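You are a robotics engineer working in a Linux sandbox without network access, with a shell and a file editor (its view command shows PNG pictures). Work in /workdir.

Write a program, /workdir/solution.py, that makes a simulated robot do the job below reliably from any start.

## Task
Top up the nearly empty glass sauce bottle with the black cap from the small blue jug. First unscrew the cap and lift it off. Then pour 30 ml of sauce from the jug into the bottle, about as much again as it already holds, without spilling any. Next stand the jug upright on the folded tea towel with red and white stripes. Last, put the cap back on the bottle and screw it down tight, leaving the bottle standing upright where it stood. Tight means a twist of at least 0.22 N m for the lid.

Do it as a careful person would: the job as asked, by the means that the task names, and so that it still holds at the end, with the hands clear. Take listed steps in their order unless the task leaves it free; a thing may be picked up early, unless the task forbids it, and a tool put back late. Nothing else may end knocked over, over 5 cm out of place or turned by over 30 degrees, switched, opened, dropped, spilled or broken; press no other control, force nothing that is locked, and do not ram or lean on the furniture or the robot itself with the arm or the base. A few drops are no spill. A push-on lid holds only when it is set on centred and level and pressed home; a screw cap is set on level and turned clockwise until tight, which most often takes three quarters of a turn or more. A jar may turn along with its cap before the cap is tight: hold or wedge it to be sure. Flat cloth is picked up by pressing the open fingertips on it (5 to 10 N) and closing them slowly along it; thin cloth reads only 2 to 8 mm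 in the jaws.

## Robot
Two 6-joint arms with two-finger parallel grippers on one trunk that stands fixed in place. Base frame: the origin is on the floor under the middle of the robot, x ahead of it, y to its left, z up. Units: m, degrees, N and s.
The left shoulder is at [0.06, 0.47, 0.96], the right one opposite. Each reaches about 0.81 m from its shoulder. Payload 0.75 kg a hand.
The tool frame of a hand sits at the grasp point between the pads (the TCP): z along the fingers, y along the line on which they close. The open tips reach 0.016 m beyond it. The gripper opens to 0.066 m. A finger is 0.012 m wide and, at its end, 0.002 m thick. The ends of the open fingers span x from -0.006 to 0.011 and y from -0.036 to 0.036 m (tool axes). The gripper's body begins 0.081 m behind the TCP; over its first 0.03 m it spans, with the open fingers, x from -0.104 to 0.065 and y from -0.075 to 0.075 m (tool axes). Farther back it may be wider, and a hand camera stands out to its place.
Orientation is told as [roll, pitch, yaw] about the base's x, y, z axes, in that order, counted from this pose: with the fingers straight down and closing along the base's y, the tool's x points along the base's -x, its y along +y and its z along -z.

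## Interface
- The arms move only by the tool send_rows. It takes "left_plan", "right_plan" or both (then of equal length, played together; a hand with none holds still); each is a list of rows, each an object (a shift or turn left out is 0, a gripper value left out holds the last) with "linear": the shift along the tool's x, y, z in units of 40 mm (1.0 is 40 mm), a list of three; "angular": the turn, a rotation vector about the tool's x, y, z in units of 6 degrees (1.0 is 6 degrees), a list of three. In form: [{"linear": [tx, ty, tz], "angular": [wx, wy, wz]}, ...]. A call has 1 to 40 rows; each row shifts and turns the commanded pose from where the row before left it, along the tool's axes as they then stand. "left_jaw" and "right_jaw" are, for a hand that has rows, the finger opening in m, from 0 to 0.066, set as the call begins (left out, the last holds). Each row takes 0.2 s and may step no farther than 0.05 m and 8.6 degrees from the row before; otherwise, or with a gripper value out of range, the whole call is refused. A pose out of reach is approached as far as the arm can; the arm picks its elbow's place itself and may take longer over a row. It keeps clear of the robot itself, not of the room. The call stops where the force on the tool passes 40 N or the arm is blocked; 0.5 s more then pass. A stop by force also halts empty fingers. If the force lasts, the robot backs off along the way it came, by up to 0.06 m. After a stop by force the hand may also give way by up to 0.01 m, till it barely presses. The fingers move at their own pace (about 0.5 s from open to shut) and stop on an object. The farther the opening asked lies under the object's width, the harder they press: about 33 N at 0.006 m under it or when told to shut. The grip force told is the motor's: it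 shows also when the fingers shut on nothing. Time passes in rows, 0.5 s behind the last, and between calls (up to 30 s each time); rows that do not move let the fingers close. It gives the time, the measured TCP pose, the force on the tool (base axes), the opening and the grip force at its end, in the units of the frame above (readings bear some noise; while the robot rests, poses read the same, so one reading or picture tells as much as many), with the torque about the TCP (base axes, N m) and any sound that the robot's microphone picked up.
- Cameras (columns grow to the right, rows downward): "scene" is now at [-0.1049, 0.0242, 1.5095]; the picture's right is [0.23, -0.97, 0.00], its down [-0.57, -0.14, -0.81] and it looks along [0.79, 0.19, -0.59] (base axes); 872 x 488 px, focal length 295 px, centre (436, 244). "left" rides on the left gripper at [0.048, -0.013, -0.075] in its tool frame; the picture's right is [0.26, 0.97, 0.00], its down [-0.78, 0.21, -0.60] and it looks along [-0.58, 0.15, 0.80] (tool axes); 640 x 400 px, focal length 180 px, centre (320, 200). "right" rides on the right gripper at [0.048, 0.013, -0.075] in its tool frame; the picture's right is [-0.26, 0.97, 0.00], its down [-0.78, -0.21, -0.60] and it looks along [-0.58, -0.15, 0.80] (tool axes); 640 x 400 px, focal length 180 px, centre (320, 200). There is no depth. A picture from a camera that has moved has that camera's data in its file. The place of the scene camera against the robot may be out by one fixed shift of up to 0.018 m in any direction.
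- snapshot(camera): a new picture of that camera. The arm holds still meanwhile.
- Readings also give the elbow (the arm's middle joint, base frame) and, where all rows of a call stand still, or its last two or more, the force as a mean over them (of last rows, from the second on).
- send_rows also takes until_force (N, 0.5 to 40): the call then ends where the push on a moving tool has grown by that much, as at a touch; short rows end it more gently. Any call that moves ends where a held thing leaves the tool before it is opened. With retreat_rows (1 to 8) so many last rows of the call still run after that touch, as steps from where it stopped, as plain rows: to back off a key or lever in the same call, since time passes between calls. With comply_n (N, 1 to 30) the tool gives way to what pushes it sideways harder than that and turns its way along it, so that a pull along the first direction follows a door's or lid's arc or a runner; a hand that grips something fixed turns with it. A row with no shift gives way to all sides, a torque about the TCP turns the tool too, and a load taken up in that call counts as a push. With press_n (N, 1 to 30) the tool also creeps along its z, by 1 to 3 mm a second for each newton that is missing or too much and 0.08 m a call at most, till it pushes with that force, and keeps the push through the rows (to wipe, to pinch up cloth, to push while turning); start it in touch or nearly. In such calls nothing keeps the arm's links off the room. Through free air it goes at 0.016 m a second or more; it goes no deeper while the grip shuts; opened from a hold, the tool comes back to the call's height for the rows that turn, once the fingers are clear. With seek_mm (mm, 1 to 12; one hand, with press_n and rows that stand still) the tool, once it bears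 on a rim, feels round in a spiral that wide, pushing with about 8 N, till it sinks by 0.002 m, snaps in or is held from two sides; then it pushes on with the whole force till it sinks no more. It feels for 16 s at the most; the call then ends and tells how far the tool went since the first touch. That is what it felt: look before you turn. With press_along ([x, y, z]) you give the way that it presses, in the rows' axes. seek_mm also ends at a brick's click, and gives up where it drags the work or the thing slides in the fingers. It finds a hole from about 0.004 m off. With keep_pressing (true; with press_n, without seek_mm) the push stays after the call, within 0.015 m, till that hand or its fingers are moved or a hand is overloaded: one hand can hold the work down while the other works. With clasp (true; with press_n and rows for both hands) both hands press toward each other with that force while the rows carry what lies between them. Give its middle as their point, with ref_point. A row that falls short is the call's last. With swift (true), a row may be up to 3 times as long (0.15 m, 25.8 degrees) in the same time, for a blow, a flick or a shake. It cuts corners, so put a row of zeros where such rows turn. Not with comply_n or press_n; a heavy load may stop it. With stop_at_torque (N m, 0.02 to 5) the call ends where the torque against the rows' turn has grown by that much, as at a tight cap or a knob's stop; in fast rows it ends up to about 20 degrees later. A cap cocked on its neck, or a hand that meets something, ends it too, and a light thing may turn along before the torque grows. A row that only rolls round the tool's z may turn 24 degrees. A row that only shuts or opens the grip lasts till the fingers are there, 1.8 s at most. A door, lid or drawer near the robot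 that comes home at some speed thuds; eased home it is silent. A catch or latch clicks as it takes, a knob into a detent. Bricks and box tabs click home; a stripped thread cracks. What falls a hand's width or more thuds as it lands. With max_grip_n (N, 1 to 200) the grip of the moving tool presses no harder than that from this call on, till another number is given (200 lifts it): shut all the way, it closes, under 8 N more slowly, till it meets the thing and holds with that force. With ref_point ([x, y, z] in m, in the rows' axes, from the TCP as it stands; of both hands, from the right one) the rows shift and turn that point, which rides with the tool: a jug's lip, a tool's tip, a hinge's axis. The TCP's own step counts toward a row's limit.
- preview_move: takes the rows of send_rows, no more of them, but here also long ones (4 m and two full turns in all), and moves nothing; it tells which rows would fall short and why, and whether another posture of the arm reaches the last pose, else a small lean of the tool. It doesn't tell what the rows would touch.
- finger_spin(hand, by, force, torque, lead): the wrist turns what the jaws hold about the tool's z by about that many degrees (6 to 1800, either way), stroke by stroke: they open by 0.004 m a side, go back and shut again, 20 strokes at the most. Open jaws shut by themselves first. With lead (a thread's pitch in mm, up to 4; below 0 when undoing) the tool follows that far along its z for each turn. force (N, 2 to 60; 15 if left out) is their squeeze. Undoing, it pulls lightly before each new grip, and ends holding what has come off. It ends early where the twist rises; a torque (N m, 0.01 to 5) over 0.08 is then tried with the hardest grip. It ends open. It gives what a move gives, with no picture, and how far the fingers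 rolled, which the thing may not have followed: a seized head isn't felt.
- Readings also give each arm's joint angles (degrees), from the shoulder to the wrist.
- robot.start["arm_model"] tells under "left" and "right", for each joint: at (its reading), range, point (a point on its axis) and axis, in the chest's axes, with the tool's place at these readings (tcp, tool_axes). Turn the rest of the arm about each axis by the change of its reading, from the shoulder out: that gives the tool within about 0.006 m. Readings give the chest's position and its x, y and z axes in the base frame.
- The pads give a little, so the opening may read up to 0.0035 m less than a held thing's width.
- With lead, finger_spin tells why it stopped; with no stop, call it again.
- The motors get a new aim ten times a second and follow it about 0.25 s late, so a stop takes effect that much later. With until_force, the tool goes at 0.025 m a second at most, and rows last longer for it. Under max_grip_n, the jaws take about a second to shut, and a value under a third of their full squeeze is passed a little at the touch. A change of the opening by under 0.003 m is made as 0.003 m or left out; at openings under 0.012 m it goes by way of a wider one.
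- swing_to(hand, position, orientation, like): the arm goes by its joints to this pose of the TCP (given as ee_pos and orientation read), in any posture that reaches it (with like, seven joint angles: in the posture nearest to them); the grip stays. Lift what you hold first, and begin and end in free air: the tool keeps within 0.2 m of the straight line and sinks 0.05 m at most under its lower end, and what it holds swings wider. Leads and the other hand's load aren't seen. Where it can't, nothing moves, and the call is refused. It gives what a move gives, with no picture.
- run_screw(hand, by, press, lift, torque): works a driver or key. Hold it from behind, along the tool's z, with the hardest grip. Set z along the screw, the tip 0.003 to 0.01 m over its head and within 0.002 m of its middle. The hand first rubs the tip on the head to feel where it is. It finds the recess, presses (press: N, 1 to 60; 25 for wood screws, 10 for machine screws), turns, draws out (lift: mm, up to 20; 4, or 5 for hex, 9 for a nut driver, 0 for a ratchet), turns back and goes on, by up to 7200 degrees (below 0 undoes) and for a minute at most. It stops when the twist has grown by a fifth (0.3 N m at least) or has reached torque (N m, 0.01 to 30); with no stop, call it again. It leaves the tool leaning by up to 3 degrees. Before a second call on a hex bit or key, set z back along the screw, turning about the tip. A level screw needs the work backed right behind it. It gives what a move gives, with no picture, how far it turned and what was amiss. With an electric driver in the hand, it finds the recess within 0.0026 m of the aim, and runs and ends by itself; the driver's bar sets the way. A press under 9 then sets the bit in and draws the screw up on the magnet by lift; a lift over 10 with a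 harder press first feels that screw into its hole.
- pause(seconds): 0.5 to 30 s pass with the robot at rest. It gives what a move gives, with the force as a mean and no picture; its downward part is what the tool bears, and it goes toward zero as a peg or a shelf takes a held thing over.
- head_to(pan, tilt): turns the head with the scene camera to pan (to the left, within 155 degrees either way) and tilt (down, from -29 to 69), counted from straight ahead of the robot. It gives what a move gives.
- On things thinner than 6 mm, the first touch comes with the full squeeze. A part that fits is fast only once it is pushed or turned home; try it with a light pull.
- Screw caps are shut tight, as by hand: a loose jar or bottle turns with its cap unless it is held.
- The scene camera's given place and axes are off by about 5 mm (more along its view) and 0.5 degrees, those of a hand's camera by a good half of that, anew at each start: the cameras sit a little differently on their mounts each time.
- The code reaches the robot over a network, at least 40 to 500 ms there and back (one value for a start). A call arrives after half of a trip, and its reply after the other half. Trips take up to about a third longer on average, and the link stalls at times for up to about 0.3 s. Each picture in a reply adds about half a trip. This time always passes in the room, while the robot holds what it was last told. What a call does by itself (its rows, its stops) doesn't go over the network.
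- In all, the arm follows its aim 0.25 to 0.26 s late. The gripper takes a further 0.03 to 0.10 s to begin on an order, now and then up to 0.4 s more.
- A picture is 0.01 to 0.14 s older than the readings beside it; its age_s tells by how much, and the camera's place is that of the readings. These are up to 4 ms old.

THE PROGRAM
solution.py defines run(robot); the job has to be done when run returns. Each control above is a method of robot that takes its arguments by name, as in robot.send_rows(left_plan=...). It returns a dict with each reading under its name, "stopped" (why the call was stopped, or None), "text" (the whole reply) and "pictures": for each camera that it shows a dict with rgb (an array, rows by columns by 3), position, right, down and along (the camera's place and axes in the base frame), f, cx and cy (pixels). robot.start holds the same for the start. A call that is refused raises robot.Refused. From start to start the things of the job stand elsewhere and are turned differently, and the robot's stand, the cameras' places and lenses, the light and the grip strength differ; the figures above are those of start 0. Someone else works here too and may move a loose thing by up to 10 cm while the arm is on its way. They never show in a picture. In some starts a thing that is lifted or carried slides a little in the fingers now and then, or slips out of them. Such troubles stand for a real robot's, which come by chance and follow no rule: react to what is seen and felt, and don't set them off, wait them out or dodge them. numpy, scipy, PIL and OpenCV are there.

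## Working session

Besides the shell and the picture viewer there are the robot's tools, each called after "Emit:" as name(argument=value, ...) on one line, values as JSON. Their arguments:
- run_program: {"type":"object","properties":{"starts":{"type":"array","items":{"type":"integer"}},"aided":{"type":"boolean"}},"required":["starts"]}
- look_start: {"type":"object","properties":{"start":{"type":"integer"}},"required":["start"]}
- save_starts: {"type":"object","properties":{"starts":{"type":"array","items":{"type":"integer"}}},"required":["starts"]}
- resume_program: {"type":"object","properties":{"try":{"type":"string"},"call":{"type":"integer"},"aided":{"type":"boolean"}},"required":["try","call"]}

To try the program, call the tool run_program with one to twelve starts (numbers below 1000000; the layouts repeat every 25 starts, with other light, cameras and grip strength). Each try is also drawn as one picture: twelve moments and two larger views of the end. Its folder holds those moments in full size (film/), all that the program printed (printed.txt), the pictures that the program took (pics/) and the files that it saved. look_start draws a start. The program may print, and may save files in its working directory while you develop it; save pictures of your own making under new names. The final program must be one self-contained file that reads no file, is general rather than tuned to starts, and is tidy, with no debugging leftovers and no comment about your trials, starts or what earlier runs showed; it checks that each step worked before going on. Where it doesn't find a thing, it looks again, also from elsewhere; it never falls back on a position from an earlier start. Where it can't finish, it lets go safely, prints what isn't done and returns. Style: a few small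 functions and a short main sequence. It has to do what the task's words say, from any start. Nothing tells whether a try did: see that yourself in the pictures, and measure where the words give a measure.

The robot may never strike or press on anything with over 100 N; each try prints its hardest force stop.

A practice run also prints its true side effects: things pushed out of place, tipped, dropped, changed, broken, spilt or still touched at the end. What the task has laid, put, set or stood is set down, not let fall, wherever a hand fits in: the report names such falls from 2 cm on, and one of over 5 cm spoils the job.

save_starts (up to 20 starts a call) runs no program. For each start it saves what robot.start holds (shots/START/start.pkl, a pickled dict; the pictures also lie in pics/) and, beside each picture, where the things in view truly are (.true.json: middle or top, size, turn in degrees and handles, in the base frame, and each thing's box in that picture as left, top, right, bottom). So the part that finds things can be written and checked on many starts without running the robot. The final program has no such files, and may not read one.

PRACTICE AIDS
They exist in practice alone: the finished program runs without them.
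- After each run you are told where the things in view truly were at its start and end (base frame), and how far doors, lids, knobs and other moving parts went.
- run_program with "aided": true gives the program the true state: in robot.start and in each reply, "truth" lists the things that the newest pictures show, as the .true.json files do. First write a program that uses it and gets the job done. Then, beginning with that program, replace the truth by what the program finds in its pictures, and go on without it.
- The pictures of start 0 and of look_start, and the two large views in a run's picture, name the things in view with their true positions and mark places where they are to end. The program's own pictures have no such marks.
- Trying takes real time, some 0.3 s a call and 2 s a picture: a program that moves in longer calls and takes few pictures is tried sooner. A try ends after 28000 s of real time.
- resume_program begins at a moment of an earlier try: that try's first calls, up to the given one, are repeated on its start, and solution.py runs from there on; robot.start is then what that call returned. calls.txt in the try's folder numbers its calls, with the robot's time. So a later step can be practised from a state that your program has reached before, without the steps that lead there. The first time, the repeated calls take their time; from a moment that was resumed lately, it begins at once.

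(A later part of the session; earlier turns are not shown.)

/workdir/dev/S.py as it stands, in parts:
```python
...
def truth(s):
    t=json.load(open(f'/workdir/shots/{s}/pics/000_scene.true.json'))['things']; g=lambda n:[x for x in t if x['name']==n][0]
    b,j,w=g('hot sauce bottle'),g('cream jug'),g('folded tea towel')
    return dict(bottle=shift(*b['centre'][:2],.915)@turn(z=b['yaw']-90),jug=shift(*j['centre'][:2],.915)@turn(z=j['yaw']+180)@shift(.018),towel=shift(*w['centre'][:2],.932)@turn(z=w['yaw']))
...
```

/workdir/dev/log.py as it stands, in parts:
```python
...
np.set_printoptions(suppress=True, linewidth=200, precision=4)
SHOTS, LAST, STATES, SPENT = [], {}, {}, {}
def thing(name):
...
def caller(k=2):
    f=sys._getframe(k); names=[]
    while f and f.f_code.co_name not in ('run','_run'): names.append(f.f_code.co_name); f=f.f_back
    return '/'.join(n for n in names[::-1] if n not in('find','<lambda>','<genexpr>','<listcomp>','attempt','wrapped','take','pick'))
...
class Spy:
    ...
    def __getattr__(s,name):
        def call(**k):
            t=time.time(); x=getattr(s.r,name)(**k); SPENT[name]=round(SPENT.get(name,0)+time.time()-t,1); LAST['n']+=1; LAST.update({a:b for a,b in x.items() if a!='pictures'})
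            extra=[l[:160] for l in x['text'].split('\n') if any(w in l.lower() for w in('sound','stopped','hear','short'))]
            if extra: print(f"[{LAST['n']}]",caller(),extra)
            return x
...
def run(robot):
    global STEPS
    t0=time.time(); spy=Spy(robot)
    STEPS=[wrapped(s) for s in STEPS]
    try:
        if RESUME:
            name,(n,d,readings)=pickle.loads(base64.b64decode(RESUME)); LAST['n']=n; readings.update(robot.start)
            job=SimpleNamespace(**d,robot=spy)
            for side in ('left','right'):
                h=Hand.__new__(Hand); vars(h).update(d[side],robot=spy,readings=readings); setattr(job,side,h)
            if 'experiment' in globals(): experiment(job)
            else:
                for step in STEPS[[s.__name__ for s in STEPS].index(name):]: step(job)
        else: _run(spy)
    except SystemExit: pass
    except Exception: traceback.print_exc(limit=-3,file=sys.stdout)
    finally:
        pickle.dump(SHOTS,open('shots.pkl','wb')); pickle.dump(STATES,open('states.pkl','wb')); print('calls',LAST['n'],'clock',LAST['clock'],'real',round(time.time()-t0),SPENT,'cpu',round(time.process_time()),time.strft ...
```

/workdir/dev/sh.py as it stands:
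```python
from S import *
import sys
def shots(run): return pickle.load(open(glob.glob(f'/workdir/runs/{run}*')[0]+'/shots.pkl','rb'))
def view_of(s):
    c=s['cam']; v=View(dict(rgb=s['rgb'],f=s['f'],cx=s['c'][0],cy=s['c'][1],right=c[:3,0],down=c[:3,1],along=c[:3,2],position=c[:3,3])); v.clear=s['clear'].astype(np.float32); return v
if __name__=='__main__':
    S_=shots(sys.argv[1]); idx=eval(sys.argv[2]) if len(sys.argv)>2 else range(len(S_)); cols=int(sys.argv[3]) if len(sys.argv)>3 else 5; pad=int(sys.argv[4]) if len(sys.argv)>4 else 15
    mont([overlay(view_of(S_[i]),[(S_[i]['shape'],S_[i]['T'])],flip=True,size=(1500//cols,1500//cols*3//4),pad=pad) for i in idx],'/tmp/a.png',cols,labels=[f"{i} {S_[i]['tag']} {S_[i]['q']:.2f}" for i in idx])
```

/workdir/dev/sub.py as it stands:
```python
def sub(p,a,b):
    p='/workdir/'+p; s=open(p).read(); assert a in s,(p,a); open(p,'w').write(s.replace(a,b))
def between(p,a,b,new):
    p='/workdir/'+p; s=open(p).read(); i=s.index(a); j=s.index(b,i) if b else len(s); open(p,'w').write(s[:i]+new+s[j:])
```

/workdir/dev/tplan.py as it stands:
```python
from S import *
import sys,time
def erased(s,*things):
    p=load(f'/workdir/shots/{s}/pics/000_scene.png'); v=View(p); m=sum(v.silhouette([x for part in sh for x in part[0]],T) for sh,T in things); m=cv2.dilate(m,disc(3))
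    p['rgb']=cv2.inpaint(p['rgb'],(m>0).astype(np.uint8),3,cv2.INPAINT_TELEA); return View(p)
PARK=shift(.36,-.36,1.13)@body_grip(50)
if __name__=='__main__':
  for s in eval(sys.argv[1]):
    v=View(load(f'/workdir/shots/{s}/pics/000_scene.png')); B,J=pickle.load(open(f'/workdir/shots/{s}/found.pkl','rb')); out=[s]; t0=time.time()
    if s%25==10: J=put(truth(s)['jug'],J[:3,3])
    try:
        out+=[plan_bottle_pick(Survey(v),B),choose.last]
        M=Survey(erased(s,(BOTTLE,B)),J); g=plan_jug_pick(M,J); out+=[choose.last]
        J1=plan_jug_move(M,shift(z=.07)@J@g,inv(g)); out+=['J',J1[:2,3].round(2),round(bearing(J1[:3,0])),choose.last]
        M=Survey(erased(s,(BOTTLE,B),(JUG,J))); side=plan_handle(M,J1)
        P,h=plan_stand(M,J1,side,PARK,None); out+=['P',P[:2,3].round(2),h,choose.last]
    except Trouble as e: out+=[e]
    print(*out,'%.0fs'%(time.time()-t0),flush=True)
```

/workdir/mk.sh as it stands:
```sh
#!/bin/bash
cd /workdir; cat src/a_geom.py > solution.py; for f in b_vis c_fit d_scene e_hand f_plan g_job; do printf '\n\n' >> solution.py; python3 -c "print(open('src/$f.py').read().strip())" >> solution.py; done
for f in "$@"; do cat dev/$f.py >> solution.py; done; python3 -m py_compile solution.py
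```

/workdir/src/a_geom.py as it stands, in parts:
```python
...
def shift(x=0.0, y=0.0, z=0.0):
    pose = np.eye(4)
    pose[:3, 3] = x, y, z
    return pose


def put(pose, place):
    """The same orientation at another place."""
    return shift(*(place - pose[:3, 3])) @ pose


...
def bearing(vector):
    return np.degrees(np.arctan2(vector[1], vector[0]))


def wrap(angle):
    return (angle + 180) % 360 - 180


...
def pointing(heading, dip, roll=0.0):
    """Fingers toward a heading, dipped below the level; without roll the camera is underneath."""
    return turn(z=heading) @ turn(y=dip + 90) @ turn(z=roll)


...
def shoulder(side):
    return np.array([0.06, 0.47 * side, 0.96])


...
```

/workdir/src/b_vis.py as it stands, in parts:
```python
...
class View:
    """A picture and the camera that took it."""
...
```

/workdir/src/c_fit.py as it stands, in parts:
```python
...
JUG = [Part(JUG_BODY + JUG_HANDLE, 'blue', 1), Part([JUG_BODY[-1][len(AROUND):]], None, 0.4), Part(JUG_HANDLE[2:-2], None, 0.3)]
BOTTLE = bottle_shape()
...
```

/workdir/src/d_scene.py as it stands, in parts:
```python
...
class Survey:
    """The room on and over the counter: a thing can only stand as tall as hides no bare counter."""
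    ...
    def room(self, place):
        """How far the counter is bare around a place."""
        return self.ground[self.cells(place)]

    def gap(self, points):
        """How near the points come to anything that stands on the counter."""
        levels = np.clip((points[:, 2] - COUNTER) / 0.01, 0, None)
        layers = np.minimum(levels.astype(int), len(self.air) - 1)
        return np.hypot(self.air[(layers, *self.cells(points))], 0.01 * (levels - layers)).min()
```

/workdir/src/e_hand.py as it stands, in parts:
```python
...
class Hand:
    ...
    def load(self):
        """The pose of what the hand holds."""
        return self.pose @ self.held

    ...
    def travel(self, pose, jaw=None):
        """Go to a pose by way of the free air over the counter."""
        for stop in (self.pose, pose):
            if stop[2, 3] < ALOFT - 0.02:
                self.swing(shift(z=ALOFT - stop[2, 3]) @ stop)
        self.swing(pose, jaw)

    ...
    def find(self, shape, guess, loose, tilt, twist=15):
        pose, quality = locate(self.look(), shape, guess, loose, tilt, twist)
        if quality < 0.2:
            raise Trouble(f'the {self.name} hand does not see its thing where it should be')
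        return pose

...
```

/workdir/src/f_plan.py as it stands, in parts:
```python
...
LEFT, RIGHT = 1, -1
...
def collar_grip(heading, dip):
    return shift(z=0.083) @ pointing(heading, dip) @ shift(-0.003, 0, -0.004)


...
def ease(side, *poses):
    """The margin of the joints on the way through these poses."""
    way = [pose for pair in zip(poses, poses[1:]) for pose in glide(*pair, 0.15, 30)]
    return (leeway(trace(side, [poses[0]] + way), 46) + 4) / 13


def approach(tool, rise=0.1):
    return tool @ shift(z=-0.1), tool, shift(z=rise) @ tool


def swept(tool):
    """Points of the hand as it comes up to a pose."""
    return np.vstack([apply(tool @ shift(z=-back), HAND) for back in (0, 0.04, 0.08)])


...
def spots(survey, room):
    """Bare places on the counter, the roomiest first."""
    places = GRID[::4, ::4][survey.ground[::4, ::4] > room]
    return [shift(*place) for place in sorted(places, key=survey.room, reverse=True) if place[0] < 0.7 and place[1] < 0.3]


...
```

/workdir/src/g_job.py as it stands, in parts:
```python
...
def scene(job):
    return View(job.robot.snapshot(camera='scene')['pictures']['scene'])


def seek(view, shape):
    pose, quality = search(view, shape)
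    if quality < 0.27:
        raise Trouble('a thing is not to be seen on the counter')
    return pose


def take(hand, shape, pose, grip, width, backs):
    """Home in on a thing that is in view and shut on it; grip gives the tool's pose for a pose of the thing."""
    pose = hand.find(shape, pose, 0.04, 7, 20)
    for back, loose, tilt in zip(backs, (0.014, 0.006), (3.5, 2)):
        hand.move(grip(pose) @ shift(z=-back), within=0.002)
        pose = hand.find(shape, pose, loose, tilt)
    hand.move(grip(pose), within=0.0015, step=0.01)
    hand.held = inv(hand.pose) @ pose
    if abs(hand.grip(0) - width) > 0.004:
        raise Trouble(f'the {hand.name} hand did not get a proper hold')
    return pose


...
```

View /tmp/a.png

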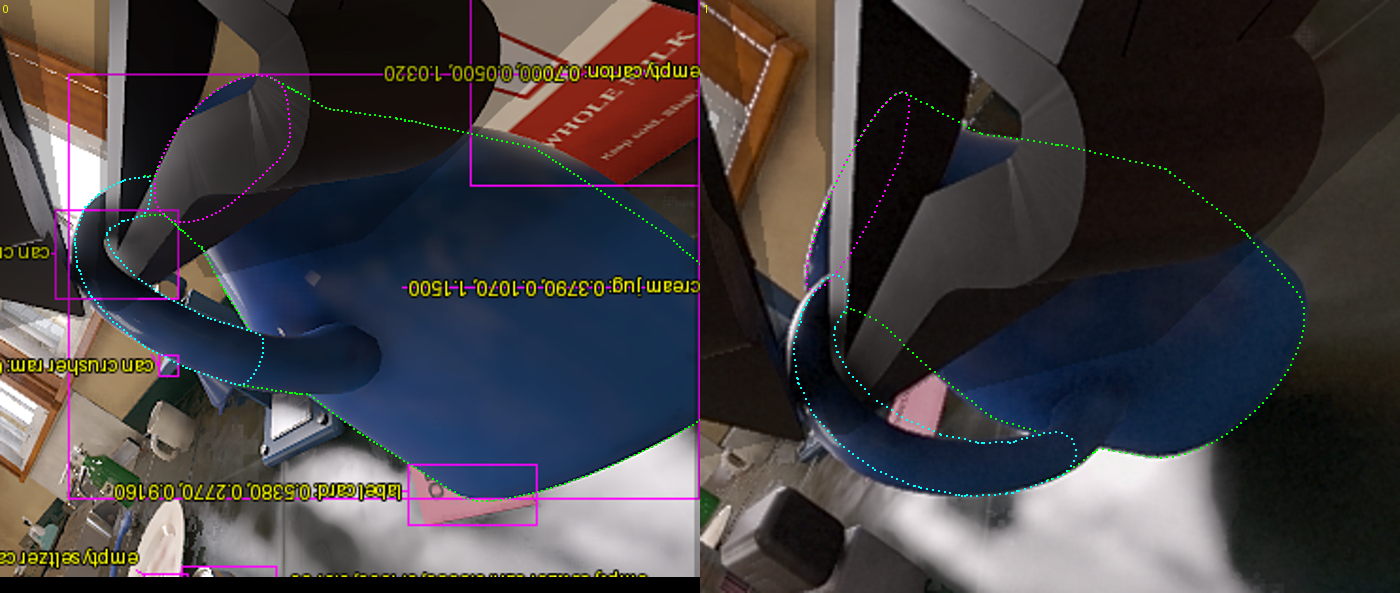

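```bash
cd /workdir/dev; python3 - <<'EOF'
from sub import *
sub('dev/log.py',"SPENT[name]=round(SPENT.get(name,0)+time.time()-t,1);","SPENT[name]=round(SPENT.get(name,0)+time.time()-t,1); TIMES.append((LAST['n']+1,caller(),round(time.time()-t,1),round(x.get('clock',0)-LAST['clock'],1)));")
sub('dev/log.py',"SHOTS, LAST, STATES, SPENT = [], {}, {}, {}","SHOTS, LAST, STATES, SPENT, TIMES = [], {}, {}, {}, []")
sub('dev/log.py',"        pickle.dump(SHOTS","        open('times.txt','w').write('\\n'.join(' '.join(map(str,t)) for t in TIMES)); pickle.dump(SHOTS")
sub('src/g_job.py',"(0.014, 0.006), (3.5, 2)","(0.025, 0.006), (5, 2)")
EOF
cat > g1.py <<'EOF'
def look_in(job):
    L=job.left; j=seek(scene(job),JUG); L.travel(shift(*j[:3,3]+[0,0,.13])@pointing(bearing(j[:3,3]-shoulder(1)),90)@shift(-.048)); L.find(JUG,j,.03,6); L.travel(L.home)
def stop(job): pass
STEPS=[move_jug,look_in,stop]
EOF
cd ..; ./mk.sh log g1
```

```text
(no output)
```

Emit:
run_program(starts=[0], aided=true)

```text
start 0: the program ran to its end; ended at 56 s after 20 calls; force stops 0; side effects: none; picture: runs/024_start0/film.png
truly, at the start (base frame, m): hot sauce bottle middle [0.542, 0.097, 0.999], turned 124.0 degrees; cream jug middle [0.482, 0.187, 0.965], turned 180.0 degrees; folded tea towel middle [0.366, -0.09, 0.923], turned 151.0 degrees; lid middle [0.542, 0.097, 1.078], turned 124.0 degrees; empty seltzer can middle [0.368, 0.485, 0.976], turned -90.0 degrees; empty seltzer can middle [0.368, 0.4, 0.976], turned -90.0 degrees; empty seltzer can middle [0.368, 0.57, 0.976], turned -90.0 degrees; date stamp middle [0.378, 0.247, 0.954], turned -90.0 degrees; can crusher ram middle [0.628, 0.45, 1.134], slid to -0.0 (shut 0.0, open 0.126); label card middle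 [0.538, 0.277, 0.916], turned 0.0 degrees; can crusher lever middle [0.675, 0.406, 1.301], turned to -0.0 degrees (shut 0.0, open 115.0)
truly, at the end (base frame, m): hot sauce bottle middle [0.542, 0.097, 0.999], turned 124.0 degrees; cream jug middle [0.496, 0.185, 0.965], turned -180.0 degrees; folded tea towel middle [0.366, -0.09, 0.923], turned 151.0 degrees; lid middle [0.542, 0.097, 1.078], turned 124.0 degrees; date stamp middle [0.378, 0.247, 0.954], turned -90.0 degrees; label card middle [0.538, 0.277, 0.916], turned 0.0 degrees; empty carton middle [0.7, 0.05, 1.032], turned -90.0 degrees; empty seltzer can middle [0.368, 0.4, 0.976], turned -90.0 degrees; can crusher ram middle [0.628, 0.45, 1.134], slid to -0.0 (shut 0.0, open 0.126); lid middle [0.81, 0.15, 1.034], turned 180.0 degrees; returns cupboard drawer middle [0.489, 0.17, 0.751], slid to 0.0 (shut 0.0, open 0.42); empty carton middle [0.7, -0.065, 1.032], turned -90.0 degrees; spare jar middle [0.81, 0.15, 0.976], turned -180.0 degrees; empty seltzer can middle [0.368, 0.485, 0.976], turned -90.0 degrees; can crusher lever middle [0.675, 0.406, 1.301], turned to -0.0 degrees (shut 0.0, open 115.0); empty seltzer can middle [0.368, 0.57, 0.976], turned -90.0 degrees
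truly, parts that move: can crusher ram slides from 0 (shut) to 126 (open) mm: -0 at the start, -0 to -0 on the way, -0 at the end; can crusher lever turns from 0 (shut) to 115 (open) degrees: -0 at the start, -0 to -0 on the way, -0 at the end; returns cupboard drawer slides from 0 (shut) to 420 (open) mm: 0 at the start, 0 to 0 on the way, 0 at the end
==  move_jug at call 0
[1] #0 move_jug/seek scene q0.54 [481. 180.] -1 
plan take the jug [30, 45] [1.  1.2 0.7 2.1]
plan move the jug [array([0.4, 0.1]), 0] [1.  0.9 1.  1.1 1.3 1.3]
[4] #1 move_jug q0.66 [20 -4  8] [-1 -1 -1] 
[8] #2 move_jug q0.60 [-1  3 -2] [1 0 0] 
[12] #3 move_jug q0.54 [-1 -1 -1] [0 0 0] 
[15] move_jug left grip 0.0594 hot s[542  97 999]y124.0t0 cream[483 185 965]y179.0t0 lid[ 542   97 1078]y124.0t0
[19] #4 move_jug/check q0.40 [ 0 -1 -2] [ 1  1 -1] 
[20] move_jug/carry/move/follow/send ['stopped in row 5 (left hand): the held thing left the tool; the commanded pose is now the measured one']
Traceback (most recent call last):
  File "solution.py", line 605, in carry
    self.move(pose @ inv(self.held), **how)
    ~~~~~~~~~^^^^^^^^^^^^^^^^^^^^^^^^^^^^^^
  File "solution.py", line 583, in move
    self.follow(path[1:], jaw)
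    ~~~~~~~~~~~^^^^^^^^^^^^^^^
  File "solution.py", line 576, in follow
    raise Trouble(f'the {self.name} hand was stopped: {stopped}')
<run_path>.Trouble: the left hand was stopped: stopped in row 5 (left hand): the held thing left the tool; the commanded pose is now the measured one
calls 20 clock 55.6 real 137 {'snapshot': 9.1, 'send_rows': 113.5} cpu 15 21:54:01
```

```bash
cd /workdir; cat runs/024*/times.txt | awk '{printf "%s %s %s/%s | ",$1,substr($2,length($2)-8),$3,$4}'; cd dev; python3 sh.py 024 "[-1]" 3 10
```

```text
1 jug/scene 2.2/0.0 | 2 llow/send 21.6/13.1 | 3 llow/send 7.2/3.2 | 4 _jug/look 1.9/-16.3 | 5 llow/send 12.5/6.8 | 6 llow/send 5.4/2.0 | 7 llow/send 3.9/1.9 | 8 _jug/look 1.6/-27.0 | 9 llow/send 8.9/5.0 | 10 llow/send 3.4/2.0 | 11 llow/send 3.8/1.9 | 12 _jug/look 1.5/-35.9 | 13 llow/send 7.8/4.9 | 14 llow/send 4.2/1.9 | 15 grip/send 4.7/2.0 | 16 llow/send 6.3/2.8 | 17 llow/send 7.7/1.9 | 18 llow/send 5.5/2.1 | 19 heck/look 1.9/-51.5 | 20 llow/send 10.6/4.1 | 
```

```bash
cd /workdir/dev; cat > q1.py <<'EOF'
from tplan import *
for s in eval(sys.argv[1]):
    v=View(load(f'/workdir/shots/{s}/pics/000_scene.png')); B,J=pickle.load(open(f'/workdir/shots/{s}/found.pkl','rb')); t=truth(s)
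    J=put(t['jug'],J[:3,3]); M=Survey(erased(s,(BOTTLE,B)),J); W=t['towel'][:3,3]; d=lambda p:norm((p-shoulder(1))[:2])
    out=[]
    for h in (65,115,-115,-65):
        best=max((min(M.gap(swept(J@collar_grip(h,dip)))/.05+.2,ease(LEFT,*approach(J@collar_grip(h,dip),.06))),dip) for dip in (25,30,35,40,45,50,55,60))
        out.append('%4.1f/%d'%(max(best[0],-9),best[1]))
    tw=[]
    for dip in (25,35,45,55):
        tw.append(max(ease(LEFT,*approach(shift(*W+.04*(shoulder(1)-W)*[1,1,0]/d(W))@collar_grip(h,dip),.04)) for h in range(-90,-29,10)))
    M=Survey(erased(s,(BOTTLE,B))); c=[]
    for sp in spots(M,.025):
        if d(sp[:3,3])>.58 or ease(LEFT,*approach(sp@shift(z=.018)@pointing(-50,90),.03))<.3: continue
        for r in (-90,-45,0,45,90):
            T=sp@shift(z=.018)@pointing(bearing(sp[:3,3]-shoulder(1)),90,r); c.append((min(M.gap(swept(T))/.05,ease(LEFT,*approach(T,.03)),(M.room(sp[:3,3])-.015)/.03),sp[0,3],sp[1,3],r))
    print(s,'jug %.2f rel %4.0f'%(d(J[:3,3]),wrap(bearing(J[:3,3]-shoulder(1))-bearing(J[:3,0]))),*out,'| towel %.2f'%d(W),np.round(tw,1),'| cap',np.round(max(c),2) if c else None,flush=True)
EOF
export OMP_NUM_THREADS=1 OPENBLAS_NUM_THREADS=1; python3 q1.py "range(0,25,2)" > /tmp/o1 & python3 q1.py "range(1,25,2)" > /tmp/o2; wait; sort -n /tmp/o1 /tmp/o2
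```

```text
0 jug 0.51 rel  -35 -2.2/60 -2.2/60  0.3/45  0.5/60 | towel 0.64 [2.6 2.6 2.3 1.4] | cap [0.8  0.34 0.08 0.  ]
1 jug 0.48 rel  -27 -0.2/25 -2.2/60  0.4/45  0.5/60 | towel 0.65 [2.6 2.4 2.1 0.9] | cap [1.47 0.34 0.1  0.  ]
2 jug 0.57 rel  -39 -2.2/60 -2.2/60 -0.4/25  0.6/60 | towel 0.83 [-2.2 -2.2 -2.2 -2.2] | cap [  0.92   0.32   0.06 -90.  ]
3 jug 0.38 rel -136 -1.4/60  0.9/60  0.6/60  1.4/25 | towel 0.59 [3.  3.  2.8 2.7] | cap [0.54 0.42 0.12 0.  ]
4 jug 0.61 rel   54  0.8/50  0.2/25 -2.2/60 -2.2/60 | towel 0.83 [-2.2 -2.2 -2.2 -2.2] | cap [ 0.68  0.34  0.06 90.  ]
5 jug 0.51 rel   -8  1.2/45 -2.2/60 -2.2/60  0.6/55 | towel 0.66 [2.4 2.3 1.8 0.6] | cap [1.19 0.34 0.08 0.  ]
6 jug 0.47 rel  158  0.2/25  0.9/60  1.2/35 -2.2/60 | towel 0.72 [ 1.6  1.1 -0.4 -2.2] | cap [ 0.29  0.34  0.28 45.  ]
7 jug 0.55 rel  -35 -2.2/60 -2.2/60 -1.1/25  0.4/60 | towel 0.72 [ 1.4  1.  -0.5 -2.2] | cap [ 1.37  0.36  0.1  45.  ]
8 jug 0.61 rel  -44 -2.2/60 -2.2/60 -1.5/25  0.6/55 | towel 0.73 [ 1.4  0.7 -1.2 -2.2] | cap [ 1.    0.32  0.06 90.  ]
9 jug 0.60 rel  154 -2.2/60  0.4/50 -2.2/60 -2.2/60 | towel 0.76 [ 0.6 -0.8 -2.2 -2.2] | cap [ 1.13  0.4   0.12 45.  ]
10 jug 0.69 rel   37  0.2/25 -2.2/60 -2.2/60 -2.2/60 | towel 0.87 [-2.2 -2.2 -2.2 -2.2] | cap [ 0.21  0.32  0.04 90.  ]
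11 jug 0.45 rel -100 -2.2/60 -2.2/60  0.2/40  0.3/40 | towel 0.60 [3.1 3.2 2.9 2.5] | cap [1.04 0.34 0.12 0.  ]
12 jug 0.53 rel  -36 -2.2/60 -2.2/60  0.3/30  0.3/60 | towel 0.70 [ 2.   1.6  0.6 -2.2] | cap [ 0.61  0.32  0.04 90.  ]
13 jug 0.49 rel  -24  0.1/25 -2.2/60 -0.4/25  0.4/60 | towel 0.72 [ 1.6  1.2 -0.3 -2.2] | cap [ 0.8   0.4   0.12 45.  ]
14 jug 0.61 rel  -47 -2.2/60 -2.2/60 -1.2/25  0.6/55 | towel 0.76 [ 0.7 -0.8 -2.2 -2.2] | cap [ 0.82  0.32  0.06 45.  ]
15 jug 0.61 rel  -27 -2.2/60 -2.2/60 -2.2/60  0.6/45 | towel 0.67 [2.5 2.1 1.7 0.3] | cap [ 1.27  0.36  0.1  45.  ]
16 jug 0.50 rel   39  0.4/40  1.7/30 -2.2/60 -2.2/60 | towel 0.65 [2.6 2.3 2.1 0.9] | cap [ 1.34  0.34  0.08 45.  ]
17 jug 0.58 rel  -41 -2.2/60 -2.2/60 -0.7/25  0.3/60 | towel 0.78 [-0.4 -2.2 -2.2 -2.2] | cap [ 0.95  0.36  0.28 90.  ]
18 jug 0.66 rel  -29 -2.2/60 -2.2/60 -2.2/60  0.3/30 | towel 0.83 [-2.2 -2.2 -2.2 -2.2] | cap [  0.68   0.34   0.06 -90.  ]
19 jug 0.61 rel  -67 -2.2/60 -2.2/60  1.0/35  1.1/55 | towel 0.68 [ 2.1  1.8  1.3 -0.2] | cap [ 1.08  0.38  0.1  45.  ]
20 jug 0.51 rel    6  0.9/25 -2.2/60 -2.2/60  0.3/45 | towel 0.72 [ 1.7  1.3 -0.2 -2.2] | cap [ 0.64  0.36  0.1  90.  ]
21 jug 0.52 rel    9  1.5/55 -2.2/60 -2.2/60  0.3/55 | towel 0.57 [3.5 3.4 3.1 3. ] | cap [ 0.67  0.44  0.16 90.  ]
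22 jug 0.42 rel  136  0.6/60  0.5/60  0.4/60 -2.2/60 | towel 0.73 [ 1.3  0.9 -0.7 -2.2] | cap [ 0.83  0.32  0.06 90.  ]
23 jug 0.48 rel  -45 -2.2/60 -2.2/60  0.5/60  0.7/60 | towel 0.75 [ 1.1  0.2 -2.2 -2.2] | cap [ 0.5   0.32  0.04 90.  ]
24 jug 0.55 rel  -38 -2.2/60 -2.2/60  0.2/25  0.4/30 | towel 0.69 [ 2.1  1.8  0.9 -1.2] | cap [  0.64   0.32   0.06 -90.  ]
```

```bash
cd /workdir; ls; wc -l src/*; cat mk.sh; cat src/a_geom.py src/b_vis.py
```

```text
__pycache__
dev
mk.sh
pics
runs
shots
solution.py
src
start0
  118 src/a_geom.py
  123 src/b_vis.py
  172 src/c_fit.py
   93 src/d_scene.py
  121 src/e_hand.py
  185 src/f_plan.py
  195 src/g_job.py
 1007 total
#!/bin/bash
cd /workdir; cat src/a_geom.py > solution.py; for f in b_vis c_fit d_scene e_hand f_plan g_job; do printf '\n\n' >> solution.py; python3 -c "print(open('src/$f.py').read().strip())" >> solution.py; done
for f in "$@"; do cat dev/$f.py >> solution.py; done; python3 -m py_compile solution.py
"""Top up the sauce bottle from the blue jug.

The arms' readings are centimetres off, so every grasp is steered by fitting a model of the
thing to pictures from the hand that takes it. Poses are 4 x 4 matrices, in metres and degrees.
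"""
from collections import namedtuple
from functools import cached_property
from itertools import cycle, product
from types import SimpleNamespace

import cv2
import numpy as np
from numpy.linalg import inv, norm
from scipy.ndimage import distance_transform_edt


class Trouble(Exception):
    """A step could not be done."""


# ---------------------------------------------------------------- geometry

def turn(x=0.0, y=0.0, z=0.0):
    """The pose that turns by a rotation vector."""
    pose = np.eye(4)
    pose[:3, :3] = cv2.Rodrigues(np.radians([x, y, z], dtype=float))[0]
    return pose


def shift(x=0.0, y=0.0, z=0.0):
    pose = np.eye(4)
    pose[:3, 3] = x, y, z
    return pose


def put(pose, place):
    """The same orientation at another place."""
    return shift(*(place - pose[:3, 3])) @ pose


def apply(pose, points):
    return np.asarray(points) @ pose[:3, :3].T + pose[:3, 3]


def spin(pose):
    """The rotation vector of a pose."""
    return np.degrees(cv2.Rodrigues(pose[:3, :3].copy())[0][:, 0])


def nudge(pose, step, pivot):
    """Shift by step[:3] and turn by step[3:] about the pivot."""
    return shift(*(pivot + step[:3])) @ turn(*step[3:]) @ shift(*-pivot) @ pose


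def bearing(vector):
    return np.degrees(np.arctan2(vector[1], vector[0]))


def wrap(angle):
    return (angle + 180) % 360 - 180


def lean(pose):
    return np.degrees(np.arccos(np.clip(pose[2, 2], -1, 1)))


def pointing(heading, dip, roll=0.0):
    """Fingers toward a heading, dipped below the level; without roll the camera is underneath."""
    return turn(z=heading) @ turn(y=dip + 90) @ turn(z=roll)


def glide(start, end, step=0.03, angle=6.0):
    """Poses from one to the other, starting and stopping softly."""
    way, twist = (end - start)[:3, 3], spin(end @ inv(start))
    count = int(np.ceil(1.5 * max(norm(way) / step, norm(twist) / angle, 0.5)))
    shares = (1 - np.cos(np.linspace(0, np.pi, count + 1)[1:])) / 2
    return [nudge(start, np.r_[way, twist] * share, start[:3, 3]) for share in shares]


# ---------------------------------------------------------------- arm kinematics

UPPER_ARM, FOREARM, WRIST, CRANK = 0.3059, 0.3, 0.1997, 11.25
LOWEST = np.array([-170, -100, 28, -168, 10, -168])
HIGHEST = np.array([170, 66, 170, 168, 122, 168])


def shoulder(side):
    return np.array([0.06, 0.47 * side, 0.96])


def forward(side, joints):
    """The tool's pose; side is 1 for the left arm and -1 for the right."""
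    a, b, c, d, e, f = joints
    return (shift(*shoulder(side)) @ turn(z=-side * a) @ turn(y=b + CRANK) @ shift(z=UPPER_ARM)
            @ turn(y=c - CRANK) @ shift(z=FOREARM) @ turn(z=-side * d) @ turn(y=e)
            @ turn(z=-side * f) @ shift(z=WRIST))


def inverse(side, pose):
    """The joint angles for a pose, with the wrist bent the way it is at rest."""
    reach = apply(pose, [0, 0, -WRIST]) - shoulder(side)
    span = min(norm(reach), UPPER_ARM + FOREARM - 1e-4)
    angle = lambda a, b, c: np.degrees(np.arccos(np.clip((a * a + b * b - c * c) / (2 * a * b), -1, 1)))
    bend = 180 - angle(UPPER_ARM, FOREARM, span)
    lift = np.degrees(np.arccos(reach[2] / norm(reach))) - angle(UPPER_ARM, span, FOREARM)
    rest = turn(y=-lift - bend) @ turn(z=-bearing(reach)) @ pose
    return np.array([-side * bearing(reach), lift - CRANK, bend + CRANK,
                     -side * bearing(rest[:2, 2]), lean(rest), -side * bearing(rest[2, :2] * [-1, 1])])


def trace(side, poses):
    return np.array([inverse(side, pose) for pose in poses])


def leeway(path, elbow=0):
    """The fewest degrees by which a run of joint angles stays within the joints' ranges, the elbow bent."""
    path = np.unwrap(path, axis=0, period=360)
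    return min((path - LOWEST).min(), (HIGHEST - path).min(), path[:, 2].min() - elbow)
# ---------------------------------------------------------------- shapes, in millimetres

AROUND = np.arange(-180, 180, 7.5)


def circle(z, radius, angles=AROUND):
    angles = np.radians(angles)
    return np.stack([radius * np.cos(angles), radius * np.sin(angles), z + 0 * angles], 1) / 1000


def loft(sections):
    """Convex pieces that join each section to the next."""
    return [np.vstack(pair) for pair in zip(sections, sections[1:])]


def box(x, y, z):
    return np.array(list(product(x, y, z))) / 1000


def handle_line(shares):
    """Points and directions along the jug's handle, from its upper root to its lower."""
    t = np.asarray(shares)[:, None]
    a, b, c, d = np.array([[-26, 0, 81.4], [-74.8, 0, 105.6], [-93.2, 0, 43.6], [-34, 0, 25]]) / 1000
    along = (1 - t) ** 2 * (b - a) + 2 * t * (1 - t) * (c - b) + t * t * (d - c)
    return ((1 - t) ** 3 * a + 3 * t * (1 - t) ** 2 * b + 3 * t * t * (1 - t) * c + t ** 3 * d,
            along / norm(along, axis=1)[:, None])


def jug_shape():
    """The jug stands on the origin with its spout toward x."""
    spout = np.exp(-(AROUND / 18.4) ** 2)
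    body = [circle(z + bulge * spout / 10, radius + bulge * spout) for z, radius, bulge in (
        (0, 26.4, 0), (16, 32.5, 0), (36.6, 37.3, 0), (59.4, 33.4, 0), (77.3, 28.8, 0),
        (91.5, 29.8, 6.7), (100, 30.4, 8.2))]
    oval = circle(0, 1, AROUND[::4])
    handle = [point + 3.8 * oval[:, :1] * np.cross(along, [0, 1, 0]) + 6.8 * oval * [0, 1, 0]
              for point, along in zip(*handle_line(np.linspace(0, 1, 15)))]
    return loft(body), loft(handle)


def finger_shape(opening):
    """Convex pieces of both fingers in the tool frame."""
    pieces = loft([box((-2, 8), (-0.6, 1.5), [16]), box((-6, 11), (1, 8), [0]),
                   box((-17.5, 17.5), (4.5, 22), [-32])])
    pieces.append(box((-26, 27), (5, 28), (-33, -72)))
    return [(piece + [0, opening / 2, 0]) * [1, side, 1] for piece in pieces for side in (1, -1)]


JUG_BODY, JUG_HANDLE = jug_shape()
FINGER_EDGES = np.array([
    [8, 32.4, 15.5, -1, 32.6, 13], [-1.5, 32.7, 11.1, -24.2, 38.9, -51.5],
    [8.2, 34.1, 16.7, 18, 54.1, -30.6], [2.6, 34.5, -2.4, -15.7, 39.5, -53.5],
    [2.3, 34.3, -0.8, 9.7, 38, -38.4], [-15, 39.5, -56.3, 6.6, 39.8, -56.3],
    [-18.1, 40.3, -56.9, -17.6, 40.1, -63.4], [19.2, 41, -55.4, 19.2, 40.9, -65.5],
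    [10.2, 34, 7, 17.6, 38.4, -32.5], [24.3, 46.3, -43.1, 25.5, 56, -43.8]]) / 1000


# ---------------------------------------------------------------- pictures

def ramp(value, low, high):
    return np.clip((value - low) / (high - low), 0, 1)


def sample(image, pixels):
    pixels = (pixels - 0.5).astype(np.float32)
    return cv2.remap(image, pixels[..., 0], pixels[..., 1], cv2.INTER_LINEAR)


class View:
    """A picture and the camera that took it."""

    def __init__(self, picture):
        self.rgb = np.asarray(picture['rgb'], np.float32)
        self.focal, self.centre = picture['f'], np.array([picture['cx'], picture['cy']])
        self.pose = np.eye(4)
        self.pose[:3] = np.array([picture[key] for key in ('right', 'down', 'along', 'position')]).T
        self.clear = np.pad(np.ones(np.subtract(self.rgb.shape[:2], 6), np.float32), 3)

    def project(self, points):
        seen = (points - self.pose[:3, 3]) @ self.pose[:3, :3]
        return self.centre + self.focal * seen[..., :2] / np.maximum(seen[..., 2:], 0.005)

    def ray(self, pixel):
        way = self.pose[:3, :3] @ np.r_[(pixel - self.centre) / self.focal, 1]
        return way / norm(way)

    def silhouette(self, pieces, pose, zoom=1):
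        mask = np.zeros(np.multiply(self.rgb.shape[:2], zoom), np.uint8)
        for piece in pieces:
            corners = (self.project(apply(pose, piece)) * zoom - 0.5) * 16
            cv2.fillConvexPoly(mask, cv2.convexHull(corners.round().astype(np.int32)), 1, shift=4)
        return mask

    def hide(self, pieces, pose):
        """Leave out what lies behind these pieces."""
        self.clear *= 1 - cv2.dilate(self.silhouette(pieces, pose), np.ones((5, 5)))

    @cached_property
    def tone(self):
        return np.sqrt(self.rgb + 4)

    @cached_property
    def colours(self):
        red, green, blue = cv2.split(cv2.GaussianBlur(self.rgb, (0, 0), 0.7))
        warmth = (red - blue) / (red + blue + 12)
        plain = ramp(np.abs(warmth - 0.1), 0.32, 0.2) * ramp(np.abs(red - green) / (red + green + 20), 0.18, 0.1)
        standout = np.log((green + 8) / np.exp(cv2.GaussianBlur(np.log(green + 8), (0, 0), 3)))
        return {'blue': ramp((blue - (red + green) / 2) / (blue + 20), 0.1, 0.25),
                'amber': ramp(warmth, 0.25, 0.5),
                'black': plain * ramp(green, 130, 60),
                'dark': ramp(standout, 0.1, -0.2),
                'pale': ramp(standout, -0.1, 0.2) * (0.5 + plain / 2)}

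    @cached_property
    def slopes(self):
        """For eight directions, how clearly an edge lies across each."""
        smooth = cv2.GaussianBlur(self.tone, (0, 0), 1.0)
        dx, dy = cv2.Sobel(smooth, -1, 1, 0) / 8, cv2.Sobel(smooth, -1, 0, 1) / 8
        xx, xy, yy = (cv2.GaussianBlur(part.sum(2), (0, 0), 1.2) for part in (dx * dx, dx * dy, dy * dy))
        return [((xx - yy) * np.cos(a) + 2 * xy * np.sin(a)) / (xx + yy + 0.08) * self.clear
                for a in np.arange(8, dtype=np.float32) * np.float32(np.pi / 4)]
```

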